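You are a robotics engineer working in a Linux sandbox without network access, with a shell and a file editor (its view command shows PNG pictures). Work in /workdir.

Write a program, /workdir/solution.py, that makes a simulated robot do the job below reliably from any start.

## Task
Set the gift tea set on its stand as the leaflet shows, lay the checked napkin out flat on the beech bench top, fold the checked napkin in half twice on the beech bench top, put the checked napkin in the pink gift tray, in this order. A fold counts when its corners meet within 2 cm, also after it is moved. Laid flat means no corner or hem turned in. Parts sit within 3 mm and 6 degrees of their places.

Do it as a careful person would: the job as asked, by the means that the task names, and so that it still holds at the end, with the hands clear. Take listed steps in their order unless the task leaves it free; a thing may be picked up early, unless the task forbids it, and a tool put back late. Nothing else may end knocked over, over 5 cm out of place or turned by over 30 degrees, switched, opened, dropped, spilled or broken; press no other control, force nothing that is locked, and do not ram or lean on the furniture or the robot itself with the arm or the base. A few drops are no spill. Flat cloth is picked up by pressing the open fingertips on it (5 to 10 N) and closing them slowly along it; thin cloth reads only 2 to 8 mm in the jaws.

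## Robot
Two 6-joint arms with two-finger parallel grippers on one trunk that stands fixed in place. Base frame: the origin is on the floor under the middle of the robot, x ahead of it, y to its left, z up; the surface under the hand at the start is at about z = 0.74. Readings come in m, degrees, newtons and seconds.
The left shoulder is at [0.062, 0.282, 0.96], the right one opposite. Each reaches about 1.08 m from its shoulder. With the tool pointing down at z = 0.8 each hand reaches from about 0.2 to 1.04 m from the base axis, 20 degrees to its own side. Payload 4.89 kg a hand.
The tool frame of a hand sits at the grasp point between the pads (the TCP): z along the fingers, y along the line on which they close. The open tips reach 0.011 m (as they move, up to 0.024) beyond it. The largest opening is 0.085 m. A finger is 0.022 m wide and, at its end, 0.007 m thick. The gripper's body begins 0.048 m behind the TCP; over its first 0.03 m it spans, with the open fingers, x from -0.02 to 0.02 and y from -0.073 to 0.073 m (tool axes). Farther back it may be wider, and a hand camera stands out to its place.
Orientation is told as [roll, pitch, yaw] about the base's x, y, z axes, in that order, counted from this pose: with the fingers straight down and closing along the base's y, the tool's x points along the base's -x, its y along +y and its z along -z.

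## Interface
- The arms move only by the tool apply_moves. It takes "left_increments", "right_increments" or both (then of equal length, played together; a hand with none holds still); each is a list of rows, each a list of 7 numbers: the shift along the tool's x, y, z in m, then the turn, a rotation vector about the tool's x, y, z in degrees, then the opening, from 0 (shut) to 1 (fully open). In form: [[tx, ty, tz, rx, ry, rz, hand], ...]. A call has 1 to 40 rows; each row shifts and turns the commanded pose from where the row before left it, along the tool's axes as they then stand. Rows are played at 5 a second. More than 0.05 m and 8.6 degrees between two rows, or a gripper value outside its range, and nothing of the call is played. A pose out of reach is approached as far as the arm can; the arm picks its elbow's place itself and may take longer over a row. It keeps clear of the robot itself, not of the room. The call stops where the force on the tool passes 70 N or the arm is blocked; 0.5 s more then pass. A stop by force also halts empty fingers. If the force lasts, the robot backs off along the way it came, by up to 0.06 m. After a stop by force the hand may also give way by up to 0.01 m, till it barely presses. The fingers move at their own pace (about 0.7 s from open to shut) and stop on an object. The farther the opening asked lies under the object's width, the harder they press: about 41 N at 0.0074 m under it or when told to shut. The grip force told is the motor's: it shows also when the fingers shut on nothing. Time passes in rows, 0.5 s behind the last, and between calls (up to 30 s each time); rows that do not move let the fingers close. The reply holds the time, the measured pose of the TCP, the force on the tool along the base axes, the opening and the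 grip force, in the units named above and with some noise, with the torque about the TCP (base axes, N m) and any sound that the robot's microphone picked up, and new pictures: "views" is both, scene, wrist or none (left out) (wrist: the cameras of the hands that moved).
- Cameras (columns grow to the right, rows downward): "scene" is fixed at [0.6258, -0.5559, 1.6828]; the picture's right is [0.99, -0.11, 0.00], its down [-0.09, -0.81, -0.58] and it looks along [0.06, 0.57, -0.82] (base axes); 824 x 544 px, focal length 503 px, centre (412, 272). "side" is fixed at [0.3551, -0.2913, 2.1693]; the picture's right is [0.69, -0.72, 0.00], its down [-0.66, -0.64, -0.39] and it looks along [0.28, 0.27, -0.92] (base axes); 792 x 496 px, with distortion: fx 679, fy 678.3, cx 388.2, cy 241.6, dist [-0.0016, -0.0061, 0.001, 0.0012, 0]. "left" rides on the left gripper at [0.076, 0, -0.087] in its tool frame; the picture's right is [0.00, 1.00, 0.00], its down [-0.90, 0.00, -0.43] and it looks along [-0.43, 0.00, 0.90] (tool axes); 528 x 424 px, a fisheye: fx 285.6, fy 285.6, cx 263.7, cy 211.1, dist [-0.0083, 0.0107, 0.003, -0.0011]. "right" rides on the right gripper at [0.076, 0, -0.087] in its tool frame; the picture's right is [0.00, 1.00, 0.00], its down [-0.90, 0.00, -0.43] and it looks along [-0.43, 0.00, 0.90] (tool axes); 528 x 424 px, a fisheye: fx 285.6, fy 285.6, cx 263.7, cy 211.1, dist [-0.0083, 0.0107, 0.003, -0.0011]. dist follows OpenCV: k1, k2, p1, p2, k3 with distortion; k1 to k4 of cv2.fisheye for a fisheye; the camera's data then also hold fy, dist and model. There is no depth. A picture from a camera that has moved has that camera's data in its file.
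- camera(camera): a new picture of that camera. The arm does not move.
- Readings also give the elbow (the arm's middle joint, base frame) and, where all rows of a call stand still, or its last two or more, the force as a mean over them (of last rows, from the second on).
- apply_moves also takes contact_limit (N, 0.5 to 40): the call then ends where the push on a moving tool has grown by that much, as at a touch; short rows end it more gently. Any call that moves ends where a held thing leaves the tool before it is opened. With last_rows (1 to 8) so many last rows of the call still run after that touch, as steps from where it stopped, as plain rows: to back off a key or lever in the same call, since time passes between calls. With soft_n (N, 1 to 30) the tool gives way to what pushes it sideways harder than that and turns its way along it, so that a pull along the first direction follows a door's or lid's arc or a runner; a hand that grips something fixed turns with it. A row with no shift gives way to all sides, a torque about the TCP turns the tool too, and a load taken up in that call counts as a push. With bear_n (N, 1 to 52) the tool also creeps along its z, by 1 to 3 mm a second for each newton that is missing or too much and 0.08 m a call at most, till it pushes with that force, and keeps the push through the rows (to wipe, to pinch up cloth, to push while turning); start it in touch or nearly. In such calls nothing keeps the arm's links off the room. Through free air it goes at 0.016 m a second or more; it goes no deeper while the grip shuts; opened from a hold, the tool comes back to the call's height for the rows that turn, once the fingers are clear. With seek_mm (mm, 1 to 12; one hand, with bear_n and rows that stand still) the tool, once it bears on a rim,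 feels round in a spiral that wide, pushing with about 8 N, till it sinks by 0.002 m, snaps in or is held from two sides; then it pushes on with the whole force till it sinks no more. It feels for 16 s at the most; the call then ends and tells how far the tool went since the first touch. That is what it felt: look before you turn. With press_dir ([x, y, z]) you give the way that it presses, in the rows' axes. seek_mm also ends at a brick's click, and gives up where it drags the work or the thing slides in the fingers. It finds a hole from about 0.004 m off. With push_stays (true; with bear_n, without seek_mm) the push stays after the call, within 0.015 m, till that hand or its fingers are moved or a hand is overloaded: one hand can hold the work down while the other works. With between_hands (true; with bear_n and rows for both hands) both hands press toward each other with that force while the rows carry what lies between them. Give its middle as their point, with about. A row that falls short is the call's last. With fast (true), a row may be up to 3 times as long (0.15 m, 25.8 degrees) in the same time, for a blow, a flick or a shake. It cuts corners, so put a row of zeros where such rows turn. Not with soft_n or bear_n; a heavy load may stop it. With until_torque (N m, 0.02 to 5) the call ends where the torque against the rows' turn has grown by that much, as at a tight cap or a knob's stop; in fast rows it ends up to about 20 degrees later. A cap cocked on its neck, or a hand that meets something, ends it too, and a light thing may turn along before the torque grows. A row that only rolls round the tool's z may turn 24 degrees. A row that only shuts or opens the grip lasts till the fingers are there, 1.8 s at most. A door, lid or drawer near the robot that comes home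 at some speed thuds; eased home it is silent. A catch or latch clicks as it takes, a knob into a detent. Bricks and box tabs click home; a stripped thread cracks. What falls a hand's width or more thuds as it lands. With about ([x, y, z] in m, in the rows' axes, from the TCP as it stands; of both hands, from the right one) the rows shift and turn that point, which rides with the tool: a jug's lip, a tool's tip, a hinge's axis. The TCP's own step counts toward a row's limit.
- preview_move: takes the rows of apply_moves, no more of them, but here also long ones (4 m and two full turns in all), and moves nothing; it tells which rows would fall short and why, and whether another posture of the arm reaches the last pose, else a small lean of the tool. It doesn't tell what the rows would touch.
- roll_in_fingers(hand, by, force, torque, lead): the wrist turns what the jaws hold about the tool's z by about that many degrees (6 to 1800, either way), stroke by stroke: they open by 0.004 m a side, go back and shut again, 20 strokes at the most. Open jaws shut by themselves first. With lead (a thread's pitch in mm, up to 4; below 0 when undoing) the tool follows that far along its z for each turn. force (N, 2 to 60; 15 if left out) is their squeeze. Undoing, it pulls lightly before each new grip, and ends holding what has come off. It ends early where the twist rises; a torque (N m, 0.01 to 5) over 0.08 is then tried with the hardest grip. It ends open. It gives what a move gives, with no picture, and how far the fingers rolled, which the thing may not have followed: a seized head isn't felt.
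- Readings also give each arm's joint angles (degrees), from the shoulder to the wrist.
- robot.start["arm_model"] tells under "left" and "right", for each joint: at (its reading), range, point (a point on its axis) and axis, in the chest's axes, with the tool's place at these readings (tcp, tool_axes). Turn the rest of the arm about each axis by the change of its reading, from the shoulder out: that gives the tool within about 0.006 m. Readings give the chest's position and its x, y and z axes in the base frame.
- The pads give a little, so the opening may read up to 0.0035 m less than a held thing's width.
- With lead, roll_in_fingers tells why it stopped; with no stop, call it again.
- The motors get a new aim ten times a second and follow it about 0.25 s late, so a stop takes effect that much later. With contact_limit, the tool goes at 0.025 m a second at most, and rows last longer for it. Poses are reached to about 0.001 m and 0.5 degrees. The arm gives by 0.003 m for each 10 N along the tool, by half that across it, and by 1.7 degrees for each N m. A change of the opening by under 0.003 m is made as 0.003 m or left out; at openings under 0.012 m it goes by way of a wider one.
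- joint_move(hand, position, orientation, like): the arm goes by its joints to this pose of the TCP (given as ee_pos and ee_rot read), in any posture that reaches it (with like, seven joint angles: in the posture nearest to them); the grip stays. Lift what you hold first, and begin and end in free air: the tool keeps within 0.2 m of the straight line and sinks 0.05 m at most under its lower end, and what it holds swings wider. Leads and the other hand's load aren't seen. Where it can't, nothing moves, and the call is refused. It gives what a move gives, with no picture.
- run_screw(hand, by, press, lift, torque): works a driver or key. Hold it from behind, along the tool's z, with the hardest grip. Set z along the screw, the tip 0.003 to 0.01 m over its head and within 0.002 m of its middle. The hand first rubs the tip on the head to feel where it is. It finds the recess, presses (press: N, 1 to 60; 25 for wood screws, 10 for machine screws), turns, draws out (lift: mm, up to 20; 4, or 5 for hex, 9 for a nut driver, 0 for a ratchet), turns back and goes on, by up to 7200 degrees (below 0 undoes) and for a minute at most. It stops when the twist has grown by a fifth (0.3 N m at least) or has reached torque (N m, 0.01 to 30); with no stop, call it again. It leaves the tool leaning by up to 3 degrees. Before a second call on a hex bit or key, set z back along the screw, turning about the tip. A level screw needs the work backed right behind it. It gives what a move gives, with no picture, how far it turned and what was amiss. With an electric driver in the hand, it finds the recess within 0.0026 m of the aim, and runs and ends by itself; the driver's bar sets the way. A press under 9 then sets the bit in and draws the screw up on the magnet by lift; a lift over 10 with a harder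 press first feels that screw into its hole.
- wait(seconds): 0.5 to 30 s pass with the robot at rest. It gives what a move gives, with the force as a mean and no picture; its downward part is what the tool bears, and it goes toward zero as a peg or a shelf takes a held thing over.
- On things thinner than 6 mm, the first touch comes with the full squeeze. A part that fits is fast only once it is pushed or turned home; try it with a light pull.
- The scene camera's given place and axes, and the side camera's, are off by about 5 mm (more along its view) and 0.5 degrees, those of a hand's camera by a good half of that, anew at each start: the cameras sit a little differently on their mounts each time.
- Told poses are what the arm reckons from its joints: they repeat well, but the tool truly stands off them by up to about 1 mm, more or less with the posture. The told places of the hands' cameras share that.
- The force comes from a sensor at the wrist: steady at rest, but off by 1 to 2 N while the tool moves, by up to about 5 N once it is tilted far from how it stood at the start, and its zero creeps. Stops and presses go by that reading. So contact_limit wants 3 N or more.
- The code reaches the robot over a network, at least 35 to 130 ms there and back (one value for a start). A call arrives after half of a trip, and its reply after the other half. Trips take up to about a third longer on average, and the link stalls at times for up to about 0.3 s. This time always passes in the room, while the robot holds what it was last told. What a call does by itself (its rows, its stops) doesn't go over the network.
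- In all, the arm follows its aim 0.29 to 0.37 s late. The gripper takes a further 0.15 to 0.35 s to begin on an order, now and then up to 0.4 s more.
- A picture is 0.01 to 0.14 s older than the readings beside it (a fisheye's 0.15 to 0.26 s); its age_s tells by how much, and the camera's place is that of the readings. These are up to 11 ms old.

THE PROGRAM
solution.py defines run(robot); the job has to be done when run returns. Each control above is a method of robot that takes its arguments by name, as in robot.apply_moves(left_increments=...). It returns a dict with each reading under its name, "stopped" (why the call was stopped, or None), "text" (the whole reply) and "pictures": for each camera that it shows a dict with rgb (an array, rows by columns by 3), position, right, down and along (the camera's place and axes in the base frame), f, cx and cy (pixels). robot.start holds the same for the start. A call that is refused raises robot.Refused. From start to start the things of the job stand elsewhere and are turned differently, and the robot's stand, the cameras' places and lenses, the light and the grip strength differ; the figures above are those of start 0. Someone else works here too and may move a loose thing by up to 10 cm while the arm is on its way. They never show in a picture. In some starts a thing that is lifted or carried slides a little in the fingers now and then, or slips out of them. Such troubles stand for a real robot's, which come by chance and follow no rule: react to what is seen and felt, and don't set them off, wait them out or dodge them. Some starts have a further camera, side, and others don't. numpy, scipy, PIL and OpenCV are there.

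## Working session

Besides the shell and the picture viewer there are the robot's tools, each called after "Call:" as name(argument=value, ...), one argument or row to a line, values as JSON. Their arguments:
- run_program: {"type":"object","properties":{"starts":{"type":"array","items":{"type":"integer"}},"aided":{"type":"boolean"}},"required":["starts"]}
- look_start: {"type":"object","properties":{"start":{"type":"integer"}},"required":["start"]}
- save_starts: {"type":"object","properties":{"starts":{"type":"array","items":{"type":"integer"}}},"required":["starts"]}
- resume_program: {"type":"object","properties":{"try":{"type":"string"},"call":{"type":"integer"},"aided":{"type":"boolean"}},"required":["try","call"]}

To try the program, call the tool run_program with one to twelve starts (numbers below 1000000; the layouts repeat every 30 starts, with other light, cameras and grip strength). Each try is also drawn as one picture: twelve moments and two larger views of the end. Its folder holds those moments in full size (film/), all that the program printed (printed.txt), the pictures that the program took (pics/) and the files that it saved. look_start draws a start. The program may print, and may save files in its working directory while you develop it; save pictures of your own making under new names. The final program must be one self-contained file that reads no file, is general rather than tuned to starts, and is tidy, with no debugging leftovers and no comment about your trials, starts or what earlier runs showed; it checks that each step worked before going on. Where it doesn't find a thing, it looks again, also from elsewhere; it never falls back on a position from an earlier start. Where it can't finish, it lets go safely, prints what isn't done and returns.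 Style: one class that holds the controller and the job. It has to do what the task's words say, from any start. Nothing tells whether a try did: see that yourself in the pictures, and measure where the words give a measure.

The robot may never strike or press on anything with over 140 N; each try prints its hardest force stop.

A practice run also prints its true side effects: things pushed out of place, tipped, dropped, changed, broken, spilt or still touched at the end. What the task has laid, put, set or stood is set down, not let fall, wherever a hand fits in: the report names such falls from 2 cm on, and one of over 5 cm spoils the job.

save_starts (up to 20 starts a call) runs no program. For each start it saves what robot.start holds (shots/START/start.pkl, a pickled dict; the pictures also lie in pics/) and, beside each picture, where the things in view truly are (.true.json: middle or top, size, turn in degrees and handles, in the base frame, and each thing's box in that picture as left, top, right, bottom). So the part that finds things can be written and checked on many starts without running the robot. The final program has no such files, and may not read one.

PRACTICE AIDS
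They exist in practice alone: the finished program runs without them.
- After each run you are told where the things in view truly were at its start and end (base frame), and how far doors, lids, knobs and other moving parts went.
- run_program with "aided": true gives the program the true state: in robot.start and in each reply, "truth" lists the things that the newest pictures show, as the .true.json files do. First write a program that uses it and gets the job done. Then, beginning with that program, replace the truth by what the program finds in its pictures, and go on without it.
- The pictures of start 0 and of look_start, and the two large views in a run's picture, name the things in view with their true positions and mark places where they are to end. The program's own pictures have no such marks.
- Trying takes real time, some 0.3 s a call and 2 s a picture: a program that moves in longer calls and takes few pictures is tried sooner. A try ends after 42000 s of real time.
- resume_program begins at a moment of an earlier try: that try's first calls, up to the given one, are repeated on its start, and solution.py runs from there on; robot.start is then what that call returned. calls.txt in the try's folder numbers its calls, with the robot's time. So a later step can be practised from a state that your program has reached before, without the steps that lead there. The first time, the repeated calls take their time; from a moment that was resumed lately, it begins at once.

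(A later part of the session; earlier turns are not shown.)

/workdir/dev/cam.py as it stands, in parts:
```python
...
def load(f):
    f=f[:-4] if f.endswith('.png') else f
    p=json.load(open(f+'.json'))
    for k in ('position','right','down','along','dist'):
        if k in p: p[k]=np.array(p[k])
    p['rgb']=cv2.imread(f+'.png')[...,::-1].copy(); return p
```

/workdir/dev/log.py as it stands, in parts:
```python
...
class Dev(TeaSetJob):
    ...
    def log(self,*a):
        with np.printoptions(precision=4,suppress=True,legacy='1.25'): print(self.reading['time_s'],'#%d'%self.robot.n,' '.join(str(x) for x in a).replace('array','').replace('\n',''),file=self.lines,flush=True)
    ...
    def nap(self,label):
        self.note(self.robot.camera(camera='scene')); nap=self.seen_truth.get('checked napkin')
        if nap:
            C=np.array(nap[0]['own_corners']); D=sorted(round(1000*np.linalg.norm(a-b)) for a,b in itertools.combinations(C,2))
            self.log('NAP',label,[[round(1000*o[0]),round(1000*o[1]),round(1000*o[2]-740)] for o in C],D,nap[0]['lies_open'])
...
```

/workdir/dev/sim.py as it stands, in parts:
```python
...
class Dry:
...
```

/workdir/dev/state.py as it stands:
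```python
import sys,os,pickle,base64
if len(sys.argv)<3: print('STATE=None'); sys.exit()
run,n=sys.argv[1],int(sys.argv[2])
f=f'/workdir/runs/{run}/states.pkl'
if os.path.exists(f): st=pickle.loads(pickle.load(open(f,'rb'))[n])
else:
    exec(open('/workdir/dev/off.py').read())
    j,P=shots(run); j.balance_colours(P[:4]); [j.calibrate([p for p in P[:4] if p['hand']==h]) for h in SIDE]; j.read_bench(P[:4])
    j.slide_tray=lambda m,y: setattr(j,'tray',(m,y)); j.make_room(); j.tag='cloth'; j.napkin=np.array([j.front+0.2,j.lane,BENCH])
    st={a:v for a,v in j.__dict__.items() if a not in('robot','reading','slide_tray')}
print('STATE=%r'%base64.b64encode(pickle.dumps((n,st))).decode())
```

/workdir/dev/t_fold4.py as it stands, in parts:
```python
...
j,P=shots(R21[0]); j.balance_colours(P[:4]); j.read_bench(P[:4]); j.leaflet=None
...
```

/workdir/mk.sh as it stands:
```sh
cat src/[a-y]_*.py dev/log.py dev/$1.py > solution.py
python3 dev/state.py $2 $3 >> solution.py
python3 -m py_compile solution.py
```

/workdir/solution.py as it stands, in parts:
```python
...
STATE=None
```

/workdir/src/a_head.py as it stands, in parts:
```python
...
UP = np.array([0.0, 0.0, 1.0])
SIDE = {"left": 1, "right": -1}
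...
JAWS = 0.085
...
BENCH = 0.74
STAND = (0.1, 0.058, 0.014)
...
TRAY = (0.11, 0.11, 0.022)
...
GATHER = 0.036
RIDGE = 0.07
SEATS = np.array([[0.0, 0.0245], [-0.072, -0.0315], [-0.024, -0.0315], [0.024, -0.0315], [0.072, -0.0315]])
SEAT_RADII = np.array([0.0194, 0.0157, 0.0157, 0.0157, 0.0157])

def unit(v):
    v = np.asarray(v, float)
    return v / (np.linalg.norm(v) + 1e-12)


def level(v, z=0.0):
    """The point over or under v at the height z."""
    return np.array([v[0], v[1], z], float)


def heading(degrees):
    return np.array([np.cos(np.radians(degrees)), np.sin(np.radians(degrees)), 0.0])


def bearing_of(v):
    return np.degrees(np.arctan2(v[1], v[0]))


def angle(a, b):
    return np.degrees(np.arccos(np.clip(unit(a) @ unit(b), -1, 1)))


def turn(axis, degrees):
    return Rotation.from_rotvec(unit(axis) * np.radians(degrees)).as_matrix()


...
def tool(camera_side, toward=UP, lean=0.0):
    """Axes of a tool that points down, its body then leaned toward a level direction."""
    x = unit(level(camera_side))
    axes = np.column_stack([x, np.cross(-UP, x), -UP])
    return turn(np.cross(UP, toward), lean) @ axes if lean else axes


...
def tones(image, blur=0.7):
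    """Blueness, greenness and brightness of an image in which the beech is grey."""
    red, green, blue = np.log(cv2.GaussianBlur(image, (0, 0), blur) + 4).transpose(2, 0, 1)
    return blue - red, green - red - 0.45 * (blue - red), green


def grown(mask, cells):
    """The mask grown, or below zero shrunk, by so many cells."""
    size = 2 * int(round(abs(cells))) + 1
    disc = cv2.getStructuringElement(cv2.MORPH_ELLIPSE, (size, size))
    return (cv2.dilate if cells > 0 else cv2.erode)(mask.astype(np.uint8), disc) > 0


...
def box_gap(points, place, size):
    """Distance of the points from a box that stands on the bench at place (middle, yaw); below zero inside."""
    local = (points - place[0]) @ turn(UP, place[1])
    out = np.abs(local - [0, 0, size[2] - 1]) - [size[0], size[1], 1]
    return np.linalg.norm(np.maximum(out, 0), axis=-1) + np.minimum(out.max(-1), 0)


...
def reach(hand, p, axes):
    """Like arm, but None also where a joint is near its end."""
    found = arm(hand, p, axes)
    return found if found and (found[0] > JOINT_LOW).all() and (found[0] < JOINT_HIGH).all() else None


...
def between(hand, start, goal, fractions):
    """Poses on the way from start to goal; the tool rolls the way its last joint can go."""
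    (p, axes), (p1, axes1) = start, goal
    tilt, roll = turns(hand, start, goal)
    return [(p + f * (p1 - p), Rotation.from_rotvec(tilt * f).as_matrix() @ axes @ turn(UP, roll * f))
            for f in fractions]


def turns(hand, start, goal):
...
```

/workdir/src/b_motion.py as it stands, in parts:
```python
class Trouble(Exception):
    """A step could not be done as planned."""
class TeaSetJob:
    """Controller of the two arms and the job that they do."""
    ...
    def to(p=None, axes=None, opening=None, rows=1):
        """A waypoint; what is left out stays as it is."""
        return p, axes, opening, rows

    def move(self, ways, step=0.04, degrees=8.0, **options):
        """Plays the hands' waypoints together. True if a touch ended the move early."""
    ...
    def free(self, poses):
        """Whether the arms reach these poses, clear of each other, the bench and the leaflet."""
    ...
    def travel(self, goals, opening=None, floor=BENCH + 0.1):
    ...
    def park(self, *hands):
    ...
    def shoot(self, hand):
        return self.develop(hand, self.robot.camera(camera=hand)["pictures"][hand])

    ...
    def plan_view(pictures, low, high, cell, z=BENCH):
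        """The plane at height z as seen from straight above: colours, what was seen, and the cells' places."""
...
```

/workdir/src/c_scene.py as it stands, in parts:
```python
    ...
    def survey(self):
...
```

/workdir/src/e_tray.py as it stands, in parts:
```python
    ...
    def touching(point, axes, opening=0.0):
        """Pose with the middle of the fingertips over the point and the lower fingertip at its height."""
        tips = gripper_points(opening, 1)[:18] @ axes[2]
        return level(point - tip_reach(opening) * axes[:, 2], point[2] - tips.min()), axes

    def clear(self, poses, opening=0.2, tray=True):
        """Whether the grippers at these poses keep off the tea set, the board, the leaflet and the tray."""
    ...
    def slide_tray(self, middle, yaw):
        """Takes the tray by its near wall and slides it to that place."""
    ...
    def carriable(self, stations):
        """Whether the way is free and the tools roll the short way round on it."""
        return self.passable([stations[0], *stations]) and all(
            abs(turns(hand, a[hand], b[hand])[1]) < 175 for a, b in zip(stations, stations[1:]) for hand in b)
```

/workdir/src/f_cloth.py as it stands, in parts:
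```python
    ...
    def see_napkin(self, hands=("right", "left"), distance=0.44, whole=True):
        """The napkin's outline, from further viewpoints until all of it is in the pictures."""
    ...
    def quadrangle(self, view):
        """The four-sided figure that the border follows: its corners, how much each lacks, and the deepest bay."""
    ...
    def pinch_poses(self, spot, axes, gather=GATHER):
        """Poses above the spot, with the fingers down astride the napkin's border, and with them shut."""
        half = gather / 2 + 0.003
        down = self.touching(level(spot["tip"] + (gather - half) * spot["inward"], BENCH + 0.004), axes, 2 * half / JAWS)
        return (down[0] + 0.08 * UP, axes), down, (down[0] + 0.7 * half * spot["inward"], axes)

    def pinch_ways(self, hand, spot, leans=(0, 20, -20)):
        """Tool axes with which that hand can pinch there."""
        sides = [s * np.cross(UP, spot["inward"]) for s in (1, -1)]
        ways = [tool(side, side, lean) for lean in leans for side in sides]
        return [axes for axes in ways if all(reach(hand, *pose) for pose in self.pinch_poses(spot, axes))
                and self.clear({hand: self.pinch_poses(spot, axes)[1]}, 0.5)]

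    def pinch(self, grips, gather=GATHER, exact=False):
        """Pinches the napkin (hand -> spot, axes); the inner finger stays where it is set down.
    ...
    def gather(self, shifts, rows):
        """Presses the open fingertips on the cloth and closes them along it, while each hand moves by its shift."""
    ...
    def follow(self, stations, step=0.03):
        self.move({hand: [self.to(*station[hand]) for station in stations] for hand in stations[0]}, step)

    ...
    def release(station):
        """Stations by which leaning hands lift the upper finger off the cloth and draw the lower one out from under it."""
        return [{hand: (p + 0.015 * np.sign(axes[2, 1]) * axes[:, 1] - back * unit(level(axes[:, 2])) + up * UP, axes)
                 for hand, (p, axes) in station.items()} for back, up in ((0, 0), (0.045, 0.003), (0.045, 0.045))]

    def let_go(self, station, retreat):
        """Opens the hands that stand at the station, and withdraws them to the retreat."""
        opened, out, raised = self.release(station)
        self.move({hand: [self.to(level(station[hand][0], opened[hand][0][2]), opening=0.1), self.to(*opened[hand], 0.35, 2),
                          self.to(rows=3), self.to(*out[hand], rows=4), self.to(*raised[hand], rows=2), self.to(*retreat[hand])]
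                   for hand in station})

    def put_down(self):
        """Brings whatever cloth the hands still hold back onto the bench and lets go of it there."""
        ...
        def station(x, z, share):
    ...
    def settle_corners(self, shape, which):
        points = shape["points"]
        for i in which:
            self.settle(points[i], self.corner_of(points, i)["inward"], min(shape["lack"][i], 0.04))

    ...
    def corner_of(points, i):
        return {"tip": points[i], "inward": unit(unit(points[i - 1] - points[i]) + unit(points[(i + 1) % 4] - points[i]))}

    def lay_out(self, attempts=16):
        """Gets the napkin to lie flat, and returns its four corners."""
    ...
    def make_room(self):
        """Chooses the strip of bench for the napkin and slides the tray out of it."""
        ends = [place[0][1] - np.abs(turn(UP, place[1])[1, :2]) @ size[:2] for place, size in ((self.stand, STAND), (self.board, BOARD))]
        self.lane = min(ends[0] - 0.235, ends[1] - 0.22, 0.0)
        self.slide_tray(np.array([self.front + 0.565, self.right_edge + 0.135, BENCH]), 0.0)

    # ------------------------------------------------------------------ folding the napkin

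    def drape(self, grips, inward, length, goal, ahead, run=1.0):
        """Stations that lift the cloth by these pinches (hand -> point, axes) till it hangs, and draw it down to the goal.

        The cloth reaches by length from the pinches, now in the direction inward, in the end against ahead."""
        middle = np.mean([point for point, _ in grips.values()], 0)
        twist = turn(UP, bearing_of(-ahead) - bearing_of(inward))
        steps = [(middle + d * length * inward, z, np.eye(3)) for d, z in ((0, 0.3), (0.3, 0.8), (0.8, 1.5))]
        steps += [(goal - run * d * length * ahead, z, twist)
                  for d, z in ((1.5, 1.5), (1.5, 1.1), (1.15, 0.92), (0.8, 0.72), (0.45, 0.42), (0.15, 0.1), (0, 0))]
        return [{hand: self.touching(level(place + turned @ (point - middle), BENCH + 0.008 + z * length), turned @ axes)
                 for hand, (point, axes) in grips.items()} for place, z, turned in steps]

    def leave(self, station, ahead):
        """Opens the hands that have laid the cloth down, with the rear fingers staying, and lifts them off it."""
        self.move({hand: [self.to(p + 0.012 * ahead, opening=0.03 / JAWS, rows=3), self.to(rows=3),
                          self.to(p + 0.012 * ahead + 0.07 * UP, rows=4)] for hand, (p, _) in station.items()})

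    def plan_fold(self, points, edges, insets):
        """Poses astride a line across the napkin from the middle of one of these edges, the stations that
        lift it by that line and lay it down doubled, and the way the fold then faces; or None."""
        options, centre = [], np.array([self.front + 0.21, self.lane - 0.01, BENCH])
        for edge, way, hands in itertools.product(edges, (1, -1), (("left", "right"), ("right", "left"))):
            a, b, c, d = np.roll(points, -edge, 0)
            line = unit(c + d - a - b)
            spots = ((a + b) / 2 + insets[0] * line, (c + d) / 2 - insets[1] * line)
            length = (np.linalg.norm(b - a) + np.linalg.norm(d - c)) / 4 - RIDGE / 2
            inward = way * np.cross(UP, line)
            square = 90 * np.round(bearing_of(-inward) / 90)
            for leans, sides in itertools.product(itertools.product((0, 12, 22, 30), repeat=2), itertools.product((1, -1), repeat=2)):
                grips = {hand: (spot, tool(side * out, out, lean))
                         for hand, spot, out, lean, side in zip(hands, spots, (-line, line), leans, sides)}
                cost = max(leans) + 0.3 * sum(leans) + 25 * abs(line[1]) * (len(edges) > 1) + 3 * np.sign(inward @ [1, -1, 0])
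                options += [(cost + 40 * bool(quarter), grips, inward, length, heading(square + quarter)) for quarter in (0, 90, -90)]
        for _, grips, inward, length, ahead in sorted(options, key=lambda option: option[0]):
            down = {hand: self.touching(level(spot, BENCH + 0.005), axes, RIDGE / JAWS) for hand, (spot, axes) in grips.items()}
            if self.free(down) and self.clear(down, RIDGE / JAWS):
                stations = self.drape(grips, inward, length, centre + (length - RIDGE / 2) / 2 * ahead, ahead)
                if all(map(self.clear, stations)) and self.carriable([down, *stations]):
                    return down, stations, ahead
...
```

View /workdir/v/sc.png

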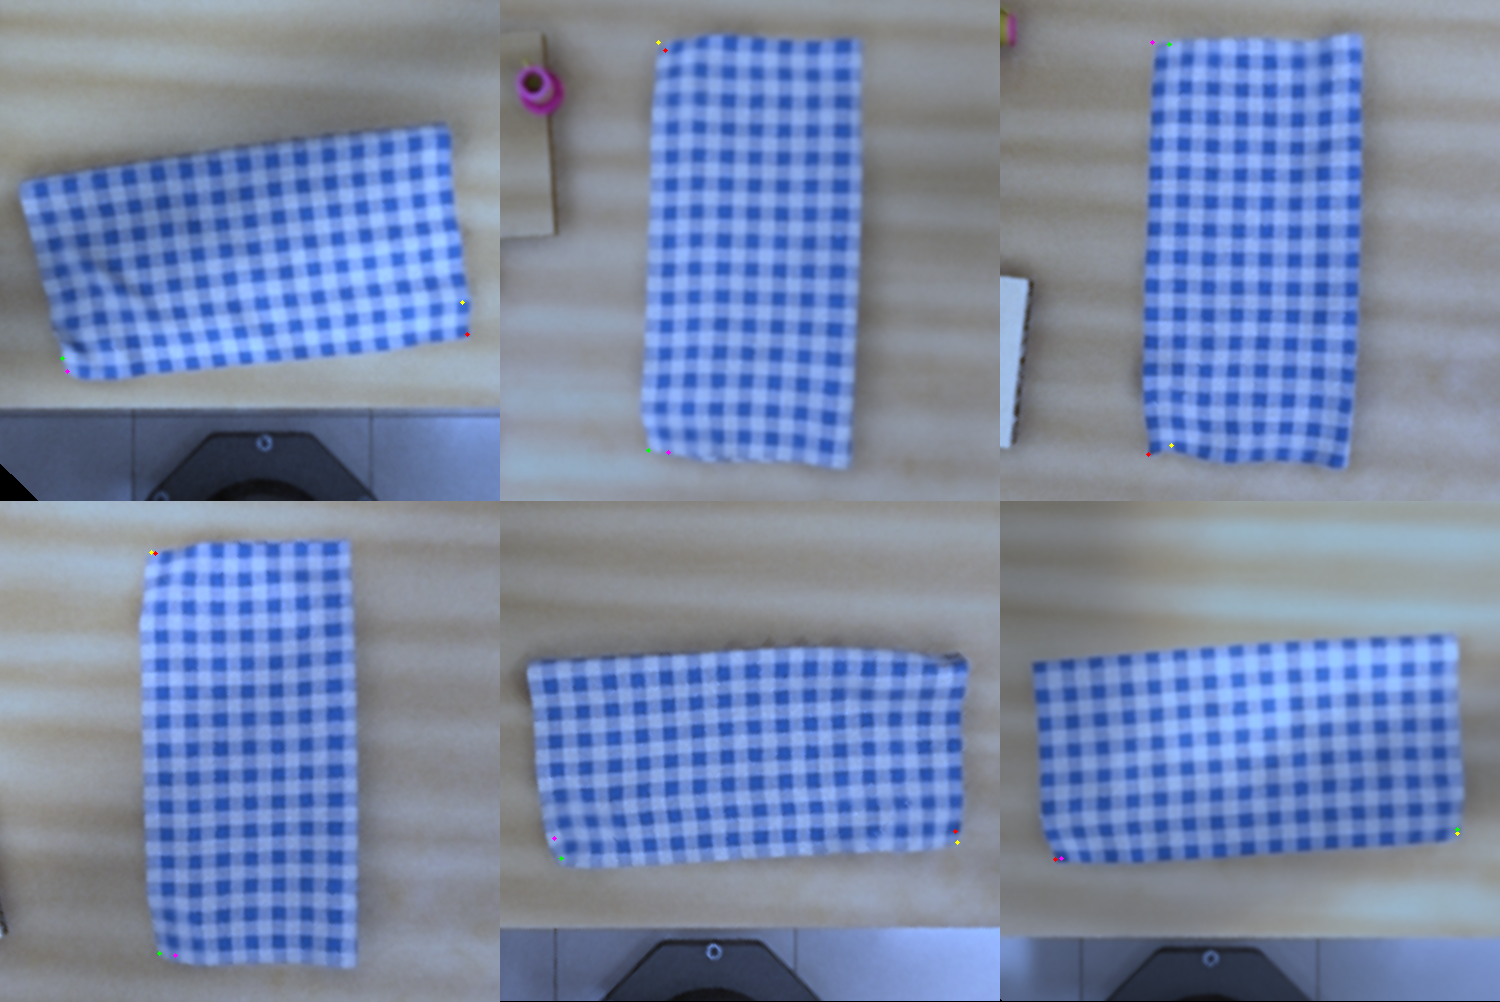

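```bash
cd /workdir && cp src/f_cloth.py dev/f_cloth_ridge.txt && python3 - <<'E'
s=open('src/f_cloth.py').read()
i=s.index('    # ------------------------------------------------------------------ folding the napkin')
open('src/f_cloth.py','w').write(s[:i].rstrip()+'\n')
open('src/g_fold.py','w').write('''
    # ------------------------------------------------------------------ folding the napkin

    def fold_arc(self, hand, spot, axes, target, end):
        """Poses that carry a pinched corner over in an arc; the part in the fingers unrolls onto the target."""
        a, b = spot["tip"] + GATHER * spot["inward"], self.landing(target)
        arc = np.radians(np.linspace(0, 180, 9)[1:])
        turned = between(hand, self.pinch_poses(spot, axes)[2], self.touching(b, end), np.minimum(arc / 2.7, 1))
        return [self.touching(level(a + (b - a) * (1 - np.cos(t)) / 2, BENCH + 0.008 + 0.32 * np.linalg.norm(b - a) * np.sin(t)), pose[1])
                for t, pose in zip(arc, turned)]

    @staticmethod
    def landing(target):
        return level(target["tip"] + 0.032 * target["inward"] + 0.005 * target["back"], BENCH + 0.008)

    def landing_ways(self, hand, target, outer):
        """Costs and poses of a hand that leans out over the target corner with that finger (1 or -1) below."""
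        out = -target["inward"]
        ways = [(2 * (45 - lean) + abs(tilt), self.touching(self.landing(target), turn(out, tilt) @ tool(outer * np.cross(UP, out), out, lean)))
                for lean in (45, 32, 20) for tilt in (0, 15, -15, 30, -30)]
        return [(cost, pose) for cost, pose in ways
                if all(reach(hand, *station[hand]) and self.clear(station) for station in [{hand: pose}, *self.release({hand: pose})])]

    def plan_first_fold(self, points):
        """Cost, grips and stations that carry the first two corners over onto the opposite ones; or None."""
        moves = [(self.corner_of(points, a), {**self.corner_of(points, b), "back": unit(points[a] - points[b])}) for a, b in ((0, 3), (1, 2))]
        plans = []
        for order, fingers in itertools.product((moves, moves[::-1]), itertools.product((1, -1), repeat=2)):
            starts, ends = [], []
            for hand, (spot, target), finger in zip(SIDE, order, fingers):
                starts.append([(angle(axes[:, 2], -UP), self.pinch_poses(spot, axes)[1])
                               for axes in self.pinch_ways(hand, spot, (0, 15, -15, 30, -30)) if finger * axes[:, 1] @ spot["inward"] > 0])
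                ends.append(self.landing_ways(hand, target, finger))
            pairs = [sorted(((a[0] + b[0], {"left": a[1], "right": b[1]}) for a, b in itertools.product(*ways)), key=lambda pair: pair[0])
                     for ways in (starts, ends)]
            pairs = [(pair for pair in pairs[0] if self.free(pair[1])),
                     (pair for pair in pairs[1] if all(map(self.free, [pair[1], *self.release(pair[1])])))]
            pairs = [list(itertools.islice(ways, 5)) for ways in pairs]
            plans += [(a[0] + b[0], order, a[1], b[1]) for a, b in itertools.product(*pairs)]
        for cost, order, start, end in sorted(plans, key=lambda plan: plan[0]):
            grips = {hand: (spot, start[hand][1]) for hand, (spot, _) in zip(SIDE, order)}
            arcs = [self.fold_arc(hand, *grips[hand], target, end[hand][1]) for hand, (_, target) in zip(SIDE, order)]
            stations = [dict(zip(SIDE, pair)) for pair in zip(*arcs)]
            if (all(abs(turns(hand, start[hand], end[hand])[1]) < 150 for hand in SIDE)
                    and self.carriable([start, *stations, *self.release(stations[-1]), stations[3]])):
                return cost, grips, stations
        return None

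    def see_folded(self, spine, least, most):
        """The folded napkin's figure, the edge that faces spine first; its sides must lie between these lengths."""
        shape = self.quadrangle(self.see_napkin())
        if shape:
            first = np.argmax((shape["points"] + np.roll(shape["points"], -1, 0)) @ spine)
            shape.update({key: np.roll(shape[key], -first, 0) for key in ("points", "lack", "sides")})
        self.log('folded',shape and (shape['sides'],shape['lack'],round(shape['bay'],4)))
        if not shape or (shape["sides"] < np.tile(least, 2)).any() or (shape["sides"] > np.tile(most, 2)).any():
            raise Trouble("the napkin's edges do not meet")
        return shape

    def fold_first(self, points):
        """Folds the flat napkin in half by two of its corners, and returns the way the fold faces."""
        options = []
        for corners in (np.roll(points, -edge, 0) for edge in range(4)):
            halved = np.vstack([(corners[:2] + corners[:1:-1]) / 2, corners[2:]])
            plan = self.plan_first_fold(corners)
            after = plan and self.plan_second_fold(halved)
            self.log('option',plan and plan[0],after and after[0])
            options += [(plan[0] + after[0], *plan[1:], halved)] if after else []
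        if not options:
            raise Trouble("the arms do not reach for the folds")
        _, grips, stations, halved = min(options, key=lambda option: option[0])
        self.pinch(grips, exact=True)
        self.follow(stations, 0.02)
        self.let_go(stations[-1], stations[3])
        self.nap('released')
        self.napkin, spine = halved.mean(0), unit(halved[0] - halved[3])
        self.settle_corners(self.see_folded(spine, (0.27, 0.125), (0.33, 0.17)), (2, 3))
        self.nap('settled')
        return spine

    def drape(self, grips, inward, length, goal, ahead, run=1.0):
        """Stations that lift the cloth by these pinches (hand -> point, axes) till it hangs, and draw it down to the goal.

        The cloth reaches by length from the pinches, now in the direction inward, in the end against ahead."""
        middle = np.mean([point for point, _ in grips.values()], 0)
        twist = turn(UP, bearing_of(-ahead) - bearing_of(inward))
        steps = [(middle + d * length * inward, z, np.eye(3)) for d, z in ((0, 0.3), (0.3, 0.8), (0.8, 1.5))]
        steps += [(goal - run * d * length * ahead, z, twist)
                  for d, z in ((1.5, 1.5), (1.5, 1.1), (1.15, 0.92), (0.8, 0.72), (0.45, 0.42), (0.15, 0.1), (0, 0))]
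        return [{hand: self.touching(level(place + turned @ (point - middle), BENCH + 0.008 + z * length), turned @ axes)
                 for hand, (point, axes) in grips.items()} for place, z, turned in steps]

    def lay_down(self, stations, ahead):
        """Follows the stations of a drape, opens the hands with the rear fingers staying, and lifts them off the cloth."""
        self.follow(stations[:5], 0.02)
        self.nap('hanging')
        self.follow(stations[5:], 0.015)
        self.move({hand: [self.to(p + 0.012 * ahead, opening=0.03 / JAWS, rows=3), self.to(rows=3),
                          self.to(p + 0.012 * ahead + 0.07 * UP, rows=4)] for hand, (p, _) in stations[-1].items()})

    def plan_second_fold(self, points):
        """Cost and poses of hands astride the line that halves the once folded napkin, the stations that lift it
        by that line and lay it down doubled, and the way the new fold then faces; or None."""
        a, b, c, d = points
        line, centre = unit(c + d - a - b), np.array([self.front + 0.21, self.lane - 0.01, BENCH])
        spots = ((a + b) / 2 + 0.02 * line, (c + d) / 2 - 0.045 * line)
        length, options = (np.linalg.norm(b - a) + np.linalg.norm(d - c)) / 4 - RIDGE / 2, []
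        for way, hands, leans, sides in itertools.product((1, -1), (("left", "right"), ("right", "left")),
                                                          itertools.product((12, 22, 30), repeat=2), itertools.product((1, -1), repeat=2)):
            inward = way * np.cross(UP, line)
            grips = {hand: (spot, tool(side * out, out, lean))
                     for hand, spot, out, lean, side in zip(hands, spots, (-line, line), leans, sides)}
            cost, square = max(leans) + 0.3 * sum(leans) + 3 * np.sign(inward @ [1, -1, 0]), 90 * np.round(bearing_of(-inward) / 90)
            options += [(cost + 40 * bool(quarter), grips, inward, heading(square + quarter)) for quarter in (0, 90, -90)]
        for cost, grips, inward, ahead in sorted(options, key=lambda option: option[0]):
            down = {hand: self.touching(level(spot, BENCH + 0.005), axes, RIDGE / JAWS) for hand, (spot, axes) in grips.items()}
            if self.free(down) and self.clear(down, RIDGE / JAWS):
                stations = self.drape(grips, inward, length, centre + (length - RIDGE / 2) / 2 * ahead, ahead)
                if all(map(self.clear, stations)) and self.carriable([down, *stations]):
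                    return cost, down, stations, ahead
        return None

    def lies_at(self, points, pictures):
        """Whether the pictures show the napkin still lying between these corners."""
        image, seen, places = self.plan_view(pictures, points.min(0) - 0.04, points.max(0) + 0.04, 0.002)
        blue, green, _ = tones(image)
        outside = np.max([(places - a) @ unit(np.cross(b - a, UP)) for a, b in zip(points, np.roll(points, -1, 0))], 0)
        on_bench = seen & (places[..., 0] > self.front) & (box_gap(places, self.stand, STAND) > 0.02)
        wrong = np.where((blue > 0.27) & (green > -0.15), (outside > 0.008) & (outside < 0.03), outside < -0.008)
        self.log('wrong',(wrong & on_bench).sum())
        return grown(wrong & on_bench, -1).sum() < 100

    def fold_second(self, points):
        """Pinches a ridge across the once folded napkin, lifts it by that and lays it down doubled.

        Returns the ways that the new fold and the four corners then face."""
        plan = self.plan_second_fold(points)
        if plan is None:
            raise Trouble("the arms do not reach for the second fold")
        _, down, stations, ahead = plan
        self.travel({hand: (p + 0.07 * UP, axes) for hand, (p, axes) in down.items()}, RIDGE / JAWS, BENCH + 0.07)
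        if not self.lies_at(points, [self.shoot(hand) for hand in SIDE]):
            raise Trouble("the napkin is not where it was seen")
        self.move({hand: [self.to(p + 0.02 * UP), self.to(p, rows=2)] for hand, (p, _) in down.items()}, 0.03)
        self.gather({hand: np.zeros(3) for hand in SIDE}, 7)
        self.lay_down(stations, ahead)
        at_fold, at_hems = (p for p, _ in stations[-1].values())
        self.napkin = level((at_fold + at_hems) / 2 - 0.05 * ahead, BENCH)
        return ahead, unit(level(at_hems - at_fold)) - ahead

    def fetch_tray(self, points):
        """Slides the tray as near to its own place as the napkin with these corners lets it."""
        border = np.linspace(points, np.roll(points, 1, 0), 12).reshape(-1, 3)
        aside = np.array([self.tray_home[0][0], self.right_edge + 0.125, BENCH])
        middles = np.vstack([np.linspace(self.tray_home[0], aside, 6)[1:], np.linspace(aside, self.tray[0], 20)])
        for place in [self.tray_home] + [(middle, 0.0) for middle in middles]:
            way = zip(np.linspace(self.tray[0], place[0], 15), np.linspace(self.tray[1], place[1], 15))
            if all(box_gap(border, station, TRAY).min() > 0.05 for station in way):
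                self.slide_tray(*place)
                break

    def load_tray(self, points, open_corner):
        """Lifts the folded napkin by its four corners together, so that they stay together, and lays it into the tray."""
        spot, plans = self.corner_of(points, np.argmax(points @ open_corner)), []
        diagonal = 2 * (points.mean(0) - spot["tip"]) @ spot["inward"]
        for hand, quarter in itertools.product(SIDE, range(4)):
            ahead = heading(self.tray[1] + 45 + 90 * quarter)
            for axes in self.pinch_ways(hand, spot, gather=STACK):
                stations = self.drape({hand: (spot["tip"] + STACK * spot["inward"], axes)}, spot["inward"], diagonal - STACK,
                                      self.tray[0] + (diagonal / 2 - STACK) * ahead, ahead, 0.75)
                cost = angle(spot["inward"], -ahead) + 5 * angle(axes[:, 2], -UP) + 100 * (hand == "left")
                plans.append((cost, hand, axes, ahead, stations))
        self.park("left", "right")
        for cost, hand, axes, ahead, stations in sorted(plans, key=lambda plan: plan[0]):
            if self.carriable(stations) and all(self.clear(station, tray=False) for station in stations):
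                self.log('load',cost,hand,ahead)
                self.pinch({hand: (spot, axes)}, STACK, exact=True)
                self.nap('pinched')
                self.lay_down(stations, ahead)
                self.napkin = self.tray[0]
                return ahead
        raise Trouble("the arms do not reach from the napkin to the tray")
''')
s=open('src/f_cloth.py').read()
s=s.replace('''    def pinch_ways(self, hand, spot, leans=(0, 20, -20)):''','''    def pinch_ways(self, hand, spot, leans=(0, 20, -20), gather=GATHER):''')
s=s.replace('''all(reach(hand, *pose) for pose in self.pinch_poses(spot, axes))
                and self.clear({hand: self.pinch_poses(spot, axes)[1]}, 0.5)]''','''all(reach(hand, *pose) for pose in self.pinch_poses(spot, axes, gather))
                and self.clear({hand: self.pinch_poses(spot, axes, gather)[1]}, (gather + 0.006) / JAWS)]''')
open('src/f_cloth.py','w').write(s)
s=open('src/a_head.py').read()
s=s.replace('RIDGE = 0.07\n','RIDGE = 0.07\nSTACK = 0.052\n')
open('src/a_head.py','w').write(s)
E
cat > dev/m4.py <<'E'
def main(j):
    if not STATE: j.survey(); j.park('left'); j.make_room()
    j.tag='cloth'
    for n in (12,6):
        P=j.lay_out(n); j.log('flat',P); j.nap('flat')
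        try:
            s=j.fold_first(P); P=j.see_folded(s,(0.27,0.125),(0.33,0.17))['points']
            s,c=j.fold_second(P); j.nap('second'); P=j.see_folded(s,(0.1,0.1),(0.2,0.2))['points']; break
        except Trouble as t: j.log('TROUBLE',t,j.reading['stopped']); j.put_down()
    j.fetch_tray(P); j.log('tray',j.tray,j.tray_home)
    a=j.load_tray(P,c); j.nap('loaded'); j.see_folded(turn(UP,45)@a,(0.1,0.1),(0.2,0.2))
    j.slide_tray(*j.tray_home); j.park('left','right'); j.nap('end')
E
sh mk.sh m4; cat dev/sim.py; cat dev/t_fold4.py; sed -n 1,146p src/c_scene.py
```

```text
# kinematic dry run: a robot that only moves, and shows the saved pictures of a run
exec(open('dev/off.py').read())
class Dry:
    class Refused(Exception): pass
    def __init__(s,reading): s.start=dict(reading); s.r=dict(reading); s.r['stopped']=None; s.r['text']=''
    def camera(s,camera): return {'pictures':{camera:None}}
    def apply_moves(s,**k):
        for h in SIDE:
            if h+'_increments' in k:
                p=np.array(s.r[h+'_ee_pos']); A=Rotation.from_euler('xyz',s.r[h+'_ee_rot'],degrees=True).as_matrix()@np.diag([-1.,1,-1])
                for row in k[h+'_increments']:
                    assert np.linalg.norm(row[:3])<=0.05 and np.linalg.norm(row[3:6])<=8.6
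                    p=p+A@row[:3]; A=A@Rotation.from_rotvec(row[3:6],degrees=True).as_matrix()
                    if not arm(h,p,A): print('UNREACH',h,p)
                s.r[h+'_ee_pos']=p; s.r[h+'_ee_rot']=Rotation.from_matrix(A@np.diag([-1.,1,-1])).as_euler('xyz',degrees=True); s.r[h+'_opening']=max(0.002,row[6]*0.085)
        return dict(s.r)
exec(open('dev/off.py').read())
from multiprocessing import Pool
j,P=shots(R21[0]); j.balance_colours(P[:4]); j.read_bench(P[:4]); j.leaflet=None
far=(np.array([3,3,BENCH]),0.); j.stand=j.board=j.tray=far
def f(a):
    x,l,name=a
    def rect(x0,x1,y0,y1): return np.array([[x+u,l+v,BENCH] for u,v in ((x0,y1),(x0,y0),(x1,y0),(x1,y1))])
    W=.297;H=.148;Q=rect(0,W,-H,H)
    r,e={'N':(Q,0),'R':(Q,1),'L':(Q,3),'F':(Q,2),'N>R':(rect(H,W,-H,H),1),'N>L':(rect(H,W,-H,H),3),'F>R':(rect(0,H,-H,H),1),'F>L':(rect(0,H,-H,H),3),'R>N':(rect(0,W,0,H),0),'R>F':(rect(0,W,0,H),2),'L>N':(rect(0,W,-H,0),0),'L>F':(rect(0,W,-H,0),2)}[name]
    p=j.plan_fold(r,e); return '%4s'%(round(p[0]) if p else '-')
X=(0.33,0.38,0.43,0.49); L=(0.0,-0.06,-0.12,-0.18)
with Pool(2) as pool:
  for names in (('N','N>L','N>R','F','F>L','F>R'),('R','R>N','R>F','L','L>N','L>F')):
    print('x    ',' | '.join('%-16s'%n for n in names)); print('     ',' | '.join([''.join('%4d'%round(100*l) for l in L)]*6))
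    for x in X: print('%.2f '%x,' | '.join(''.join(pool.map(f,[(x,l,n) for l in L])) for n in names))

    # ------------------------------------------------------------------ the bench and what is on it

    def overview(self, shift=0.0):
        """Four pictures that cover the near part of the bench."""
        pictures = []
        for x, tilt in ((0.43, 0), (0.76, 20)):
            targets = {"left": np.array([x, 0.33 + shift, BENCH]), "right": np.array([x, -0.22 + shift, BENCH])}
            self.travel({hand: self.viewpoint(targets[hand], 0.42, 180, tilt) for hand in SIDE}, 1.0)
            pictures += [self.shoot(hand) for hand in SIDE]
        return pictures

    def balance_colours(self, pictures):
        """Scales each camera's colours so that the beech comes out grey."""
        for hand in SIDE:
            own = [picture for picture in pictures if picture["hand"] == hand]
            image, seen, _ = self.plan_view(own, (0.46, 0.2 * SIDE[hand] - 0.15), (0.85, 0.2 * SIDE[hand] + 0.4), 0.005)
            ratios = np.log((image[seen] + 1) / (image[seen][:, 1:2] + 1))
            warm = ratios[:, 2] < np.median(ratios[:, 2]) + 0.1
            gains = np.exp(-np.median(ratios[warm], 0)).astype(np.float32)
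            self.balance[hand] = self.balance[hand] * gains
            for picture in own:
                picture["rgb"] = picture["rgb"] * gains

    def survey(self):
        for shift in SHIFTS:
            pictures = self.overview(shift)
            self.balance_colours(pictures)
            for hand in SIDE:
                self.calibrate([picture for picture in pictures if picture["hand"] == hand])
            if self.read_bench(pictures):
                return pictures
        raise Trouble("the bench, the stand or the tray was not found")

    def read_bench(self, pictures):
        cell = 0.003
        image, seen, places = self.plan_view(pictures, (0.2, -0.7), (1.1, 0.8), cell)
        blue, green, _ = tones(image)
        wood = seen & (blue < 0.3) & (np.abs(green) < 0.1)
        xs, ys = places[:, 0, 0], places[0, :, 1]
        across = wood[:, (ys > -0.3) & (ys < 0.55)].mean(1) > 0.5
        if not across.any():
            return False
        self.front = xs[across.argmax()] + 0.01
        self.right_edge = ys[(wood[(xs > self.front) & (xs < self.front + 0.45)].mean(0) > 0.35).argmax()] + 0.008
        on_bench = seen & (places[..., 0] > self.front) & (places[..., 1] > self.right_edge)
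        cloth = self.cloth_mask(image, on_bench, cell)
        self.napkin = places[cloth].mean(0) if cloth.any() else None
        self.heap = np.insert(places[::4, ::4][cloth[::4, ::4]] + 0.005 * UP, 3, 0.012, axis=1)
        paper = on_bench & ~grown(cloth, 3) & (blue > 0.3) & (green > -0.12) & (places[..., 0] > self.front + 0.36)
        paper &= (places[..., 1] > self.right_edge + 0.2) & (places[..., 1] < self.right_edge + 1.1)
        for blob in blobs(grown(grown(paper, -2), 2), 0.01 / cell ** 2)[:1]:
            self.leaflet = self.foot_line(places[blob])
        self.tray = self.tray_home = self.find_tray(pictures)
        self.stand = self.find_stand(pictures)
        self.board = self.find_board(pictures) if self.stand else None
        return None not in (self.tray, self.stand, self.board)

    @staticmethod
    def foot_line(points):
        """Middle, backward direction and half length of the edge on which the leaflet stands."""
        hull = cv2.approxPolyDP(cv2.convexHull(points[:, :2].astype(np.float32)), 0.004, True)[:, 0]
        edges = [(level(a, BENCH), level(b, BENCH)) for a, b in zip(hull, np.roll(hull, -1, 0))]
        a, b = max(edges, key=lambda e: (e[0][1] - e[1][1]) - 0.7 * abs(e[0][0] - e[1][0]))
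        length = np.linalg.norm(b - a)
        return (a + b) / 2, np.cross(UP, unit(b - a)), max(length / 2, 0.42 - length / 2)

    def find_tray(self, pictures):
        cell = 0.002
        image, seen, places = self.plan_view(pictures, (0.2, -0.7), (1.2, 0.3), cell, BENCH + TRAY[2])
        pink = grown(grown(seen & (tones(image)[1] < -0.11), 2), -2)
        for blob in blobs(pink, 0.004 / cell ** 2)[:2]:
            middle, yaw, sides = rectangle(places[blob])
            if np.abs(sides - 2 * TRAY[0]).max() < 0.025:
                ray = min((middle - picture["position"] for picture in pictures), key=np.linalg.norm)
                for axis, side in zip((heading(yaw), heading(yaw + 90)), sides):
                    middle += axis * np.clip(ray @ axis / 0.15, -1, 1) * (side / 2 - TRAY[0])
                return middle, (yaw + 45) % 90 - 45
        return None

    @staticmethod
    def match(maps, pattern, places, reach_out, yaws):
        """Place (middle, yaw) and score of the best fit of pattern(x, y, yaw), one layer for each map."""
        cell = places[1, 0, 0] - places[0, 0, 0]
        n = int(reach_out / cell)
        x, y = np.mgrid[-n:n + 1, -n:n + 1] * cell
        best = (-np.inf, None)
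        for yaw in yaws:
            c, s, _ = heading(yaw)
            layers = pattern(c * x + s * y, c * y - s * x, yaw)
            score = sum(cv2.filter2D(m.astype(np.float32), -1, layer.astype(np.float32), borderType=cv2.BORDER_CONSTANT)
                        for m, layer in zip(maps, layers))
            i = np.unravel_index(score.argmax(), score.shape)
            if score[i] > best[0]:
                best = (score[i], (level(places[i], BENCH), float(yaw)))
        return best

    def find_stand(self, pictures):
        """The stand is a pale sheet with five dark seats."""
        image, seen, places = self.plan_view(pictures, (self.front, -0.2), (self.front + 0.45, 0.75), 0.003, BENCH + STAND[2])
        blue, green, bright = tones(image, 1.2)
        dark = np.clip(cv2.morphologyEx(bright, cv2.MORPH_BLACKHAT, np.ones((17, 17))) / 0.5, 0, 1) * seen
        pale = np.clip(blue / 0.25, 0, 1) * (blue < 0.9) * (green > -0.12) * seen

        def pattern(x, y, _):
            seat = np.any([np.hypot(x - u, y - v) < r - 0.002 for (u, v), r in zip(SEATS, SEAT_RADII)], 0)
            sheet = (np.abs(x) < STAND[0]) & (np.abs(y) < STAND[1])
            around = (np.abs(x) < STAND[0] + 0.012) & (np.abs(y) < STAND[1] + 0.012) & ~sheet
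            return seat / seat.sum() - (sheet & ~seat) / (sheet & ~seat).sum(), 0.5 * (sheet / sheet.sum() - around / around.sum())

        score, place = self.match((dark, pale), pattern, places, 0.135, np.arange(0, 360, 3))
        self.scores = [score]
        return place if score > 0.45 else None

    def find_board(self, pictures):
        """The board has the bench's colour, so it is found by the shade outside its four edges."""
        rises = 0
        for picture in pictures:
            image, seen, places = self.plan_view([picture], (self.front + 0.1, -0.1), (self.front + 0.5, 0.7), 0.002, BENCH + BOARD[2])
            blue, green, bright = tones(image, 0.6)
            wood = grown(seen, -3) & grown((blue < 0.3) & (np.abs(green) < 0.1), -2) & (box_gap(places, self.stand, STAND) > 0.008)
            slopes = [cv2.blur(slope * wood, size) for slope, size in zip(np.gradient(bright), ((5, 1), (1, 5)))]
            rises = np.maximum(rises, [np.clip((sign * slope - 0.015) / 0.06, 0, 1) for slope in slopes for sign in (1, -1)])

        def pattern(x, y, _):
            def edge(across, along, length):
                weight = (np.exp(-(across / 0.0025) ** 2) - 0.25 * np.exp(-((across - 0.01) / 0.005) ** 2)) * (np.abs(along) < length)
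                return weight / weight[weight > 0].sum()
            return [edge(BOARD[1] - sign * y, x, BOARD[0]) for sign in (1, -1)] + [edge(BOARD[0] + sign * x, y, BOARD[1]) for sign in (1, -1)]

        score, place = self.match(rises, pattern, places, 0.14, np.arange(66, 115, 1.5))
        self.scores.append(score)
        return place if score > 0.6 else None

    @staticmethod
    def cloth_mask(image, where, cell):
        """The napkin: what is paler than beech close to blue checks."""
        blue, green, _ = tones(image, 0.7)
        bluer = cv2.morphologyEx(blue, cv2.MORPH_TOPHAT, np.ones((2 * int(0.008 / cell) + 1,) * 2))
        checks = grown(where & (blue > 0.68) & (bluer > 0.15) & (green > -0.15), 0.013 / cell)
        mask = where & checks & (blue > 0.27) & (green > -0.15)
        found = blobs(grown(grown(mask, 1), -1), 0.0012 / cell ** 2)
        if not found:
            return np.zeros_like(where)
        outlines, _ = cv2.findContours(found[0].astype(np.uint8), cv2.RETR_EXTERNAL, cv2.CHAIN_APPROX_NONE)
        return cv2.fillPoly(np.zeros(mask.shape, np.uint8), outlines, 1) > 0
```

```bash
cd /workdir && cat > dev/t_plan2.py <<'E'
exec(open('dev/sim.py').read())
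from multiprocessing import Pool
import time
def layout(n):
    run=sorted(glob.glob(f'/workdir/runs/04[1-4]_start{n}'))[-1]
    S=pickle.load(open(run+'/states.pkl','rb')); st=pickle.loads(S[max(S)])
    start=pickle.load(open('/workdir/shots/0/start.pkl','rb'))
    j=TeaSetJob(Dry(start)); j.__dict__.update({k:st[k] for k in ('front','right_edge','leaflet','stand','board','tray','tray_home')})
    j.log=lambda *a:None; j.nap=lambda *a:None
    j.slide_tray=lambda m,y:setattr(j,'tray',(m,y)); j.make_room(); j.park('left','right'); return j
def f(n):
    j=layout(n); c=np.array([j.front+0.2,j.lane,BENCH]); t=time.time()
    P=np.array([c+0.148*np.array([u,v,0]) for u,v in ((-1,1),(-1,-1),(1,-1),(1,1))]); out=[]
    for e in range(4):
        C=np.roll(P,-e,0); H=np.vstack([(C[:2]+C[:1:-1])/2,C[2:]]); a=j.plan_first_fold(C); b=j.plan_second_fold(H)
        out.append('%s %4s/%-4s'%('NRFL'[e],round(a[0]) if a else '-',round(b[0]) if b else '-'))
    return '%2d front %.2f lane %.2f  %s  %.0fs'%(n,j.front,j.lane,' '.join(out),time.time()-t)
if __name__=='__main__':
  with Pool(2) as pool:
    for l in pool.imap(f,range(30)): print(l)
E
OMP_NUM_THREADS=1 python3 dev/t_plan2.py
```

```text
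 0 front 0.44 lane -0.04  N    0/40   R    -/40   F    0/32   L   56/32    3s
 1 front 0.44 lane -0.08  N    0/40   R    -/32   F    0/32   L   56/32    3s
 2 front 0.29 lane -0.09  N    0/32   R   15/32   F   95/32   L   80/32    4s
 3 front 0.34 lane -0.05  N    0/32   R   26/32   F   80/32   L   56/32    4s
 4 front 0.39 lane -0.10  N    0/32   R   65/32   F   30/32   L   65/32    3s
 5 front 0.38 lane -0.04  N    0/32   R   15/32   F   30/32   L   56/32    4s
 6 front 0.34 lane -0.11  N    0/32   R   50/40   F   56/32   L   80/32    4s
 7 front 0.44 lane 0.00  N    0/32   R   45/32   F    0/32   L   45/32    3s
 8 front 0.39 lane -0.06  N    0/32   R   15/40   F   30/32   L   65/32    3s
 9 front 0.34 lane -0.20  N    0/40   R   26/32   F   30/40   L    -/32    3s
10 front 0.34 lane -0.11  N    0/32   R    0/32   F   56/32   L   80/32    4s
11 front 0.44 lane -0.01  N    0/32   R   45/32   F    0/32   L   30/32    3s
12 front 0.44 lane -0.20  N   15/51   R   50/32   F   15/45   L  106/32    4s
13 front 0.44 lane -0.06  N    0/40   R    -/40   F    0/32   L   56/32    3s
14 front 0.34 lane 0.00  N    0/32   R   50/32   F   91/32   L   50/32    4s
15 front 0.34 lane -0.09  N    0/32   R   15/40   F   56/32   L   80/32    4s
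16 front 0.29 lane -0.01  N    0/32   R   50/40   F  115/32   L   56/32    4s
17 front 0.44 lane 0.00  N    0/32   R   30/32   F    0/32   L   30/32    4s
18 front 0.39 lane -0.09  N    0/32   R   65/32   F   30/32   L   65/32    4s
19 front 0.29 lane -0.18  N   15/32   R   15/32   F   95/32   L    -/32    3s
20 front 0.34 lane -0.10  N    0/32   R    0/32   F   56/32   L   80/32    4s
21 front 0.44 lane -0.04  N    0/40   R    -/32   F    0/32   L   41/32    3s
22 front 0.29 lane -0.14  N    0/32   R    0/32   F   80/32   L  115/32    4s
23 front 0.39 lane -0.14  N    0/40   R   50/32   F   30/40   L   91/32    4s
24 front 0.44 lane -0.03  N    0/32   R    -/32   F    0/32   L   41/32    3s
25 front 0.39 lane -0.02  N    0/32   R   30/32   F   41/32   L   41/32    4s
26 front 0.39 lane -0.09  N    0/32   R   65/32   F   30/32   L   65/32    3s
27 front 0.29 lane -0.16  N    0/32   R   15/40   F   80/32   L  115/32    4s
28 front 0.34 lane -0.14  N    0/32   R   26/32   F   56/32   L  106/32    4s
29 front 0.34 lane -0.07  N    0/32   R   15/32   F   71/32   L   80/32    4s
```

```bash
cd /workdir && sh mk.sh m4
```

```text
(no output)
```

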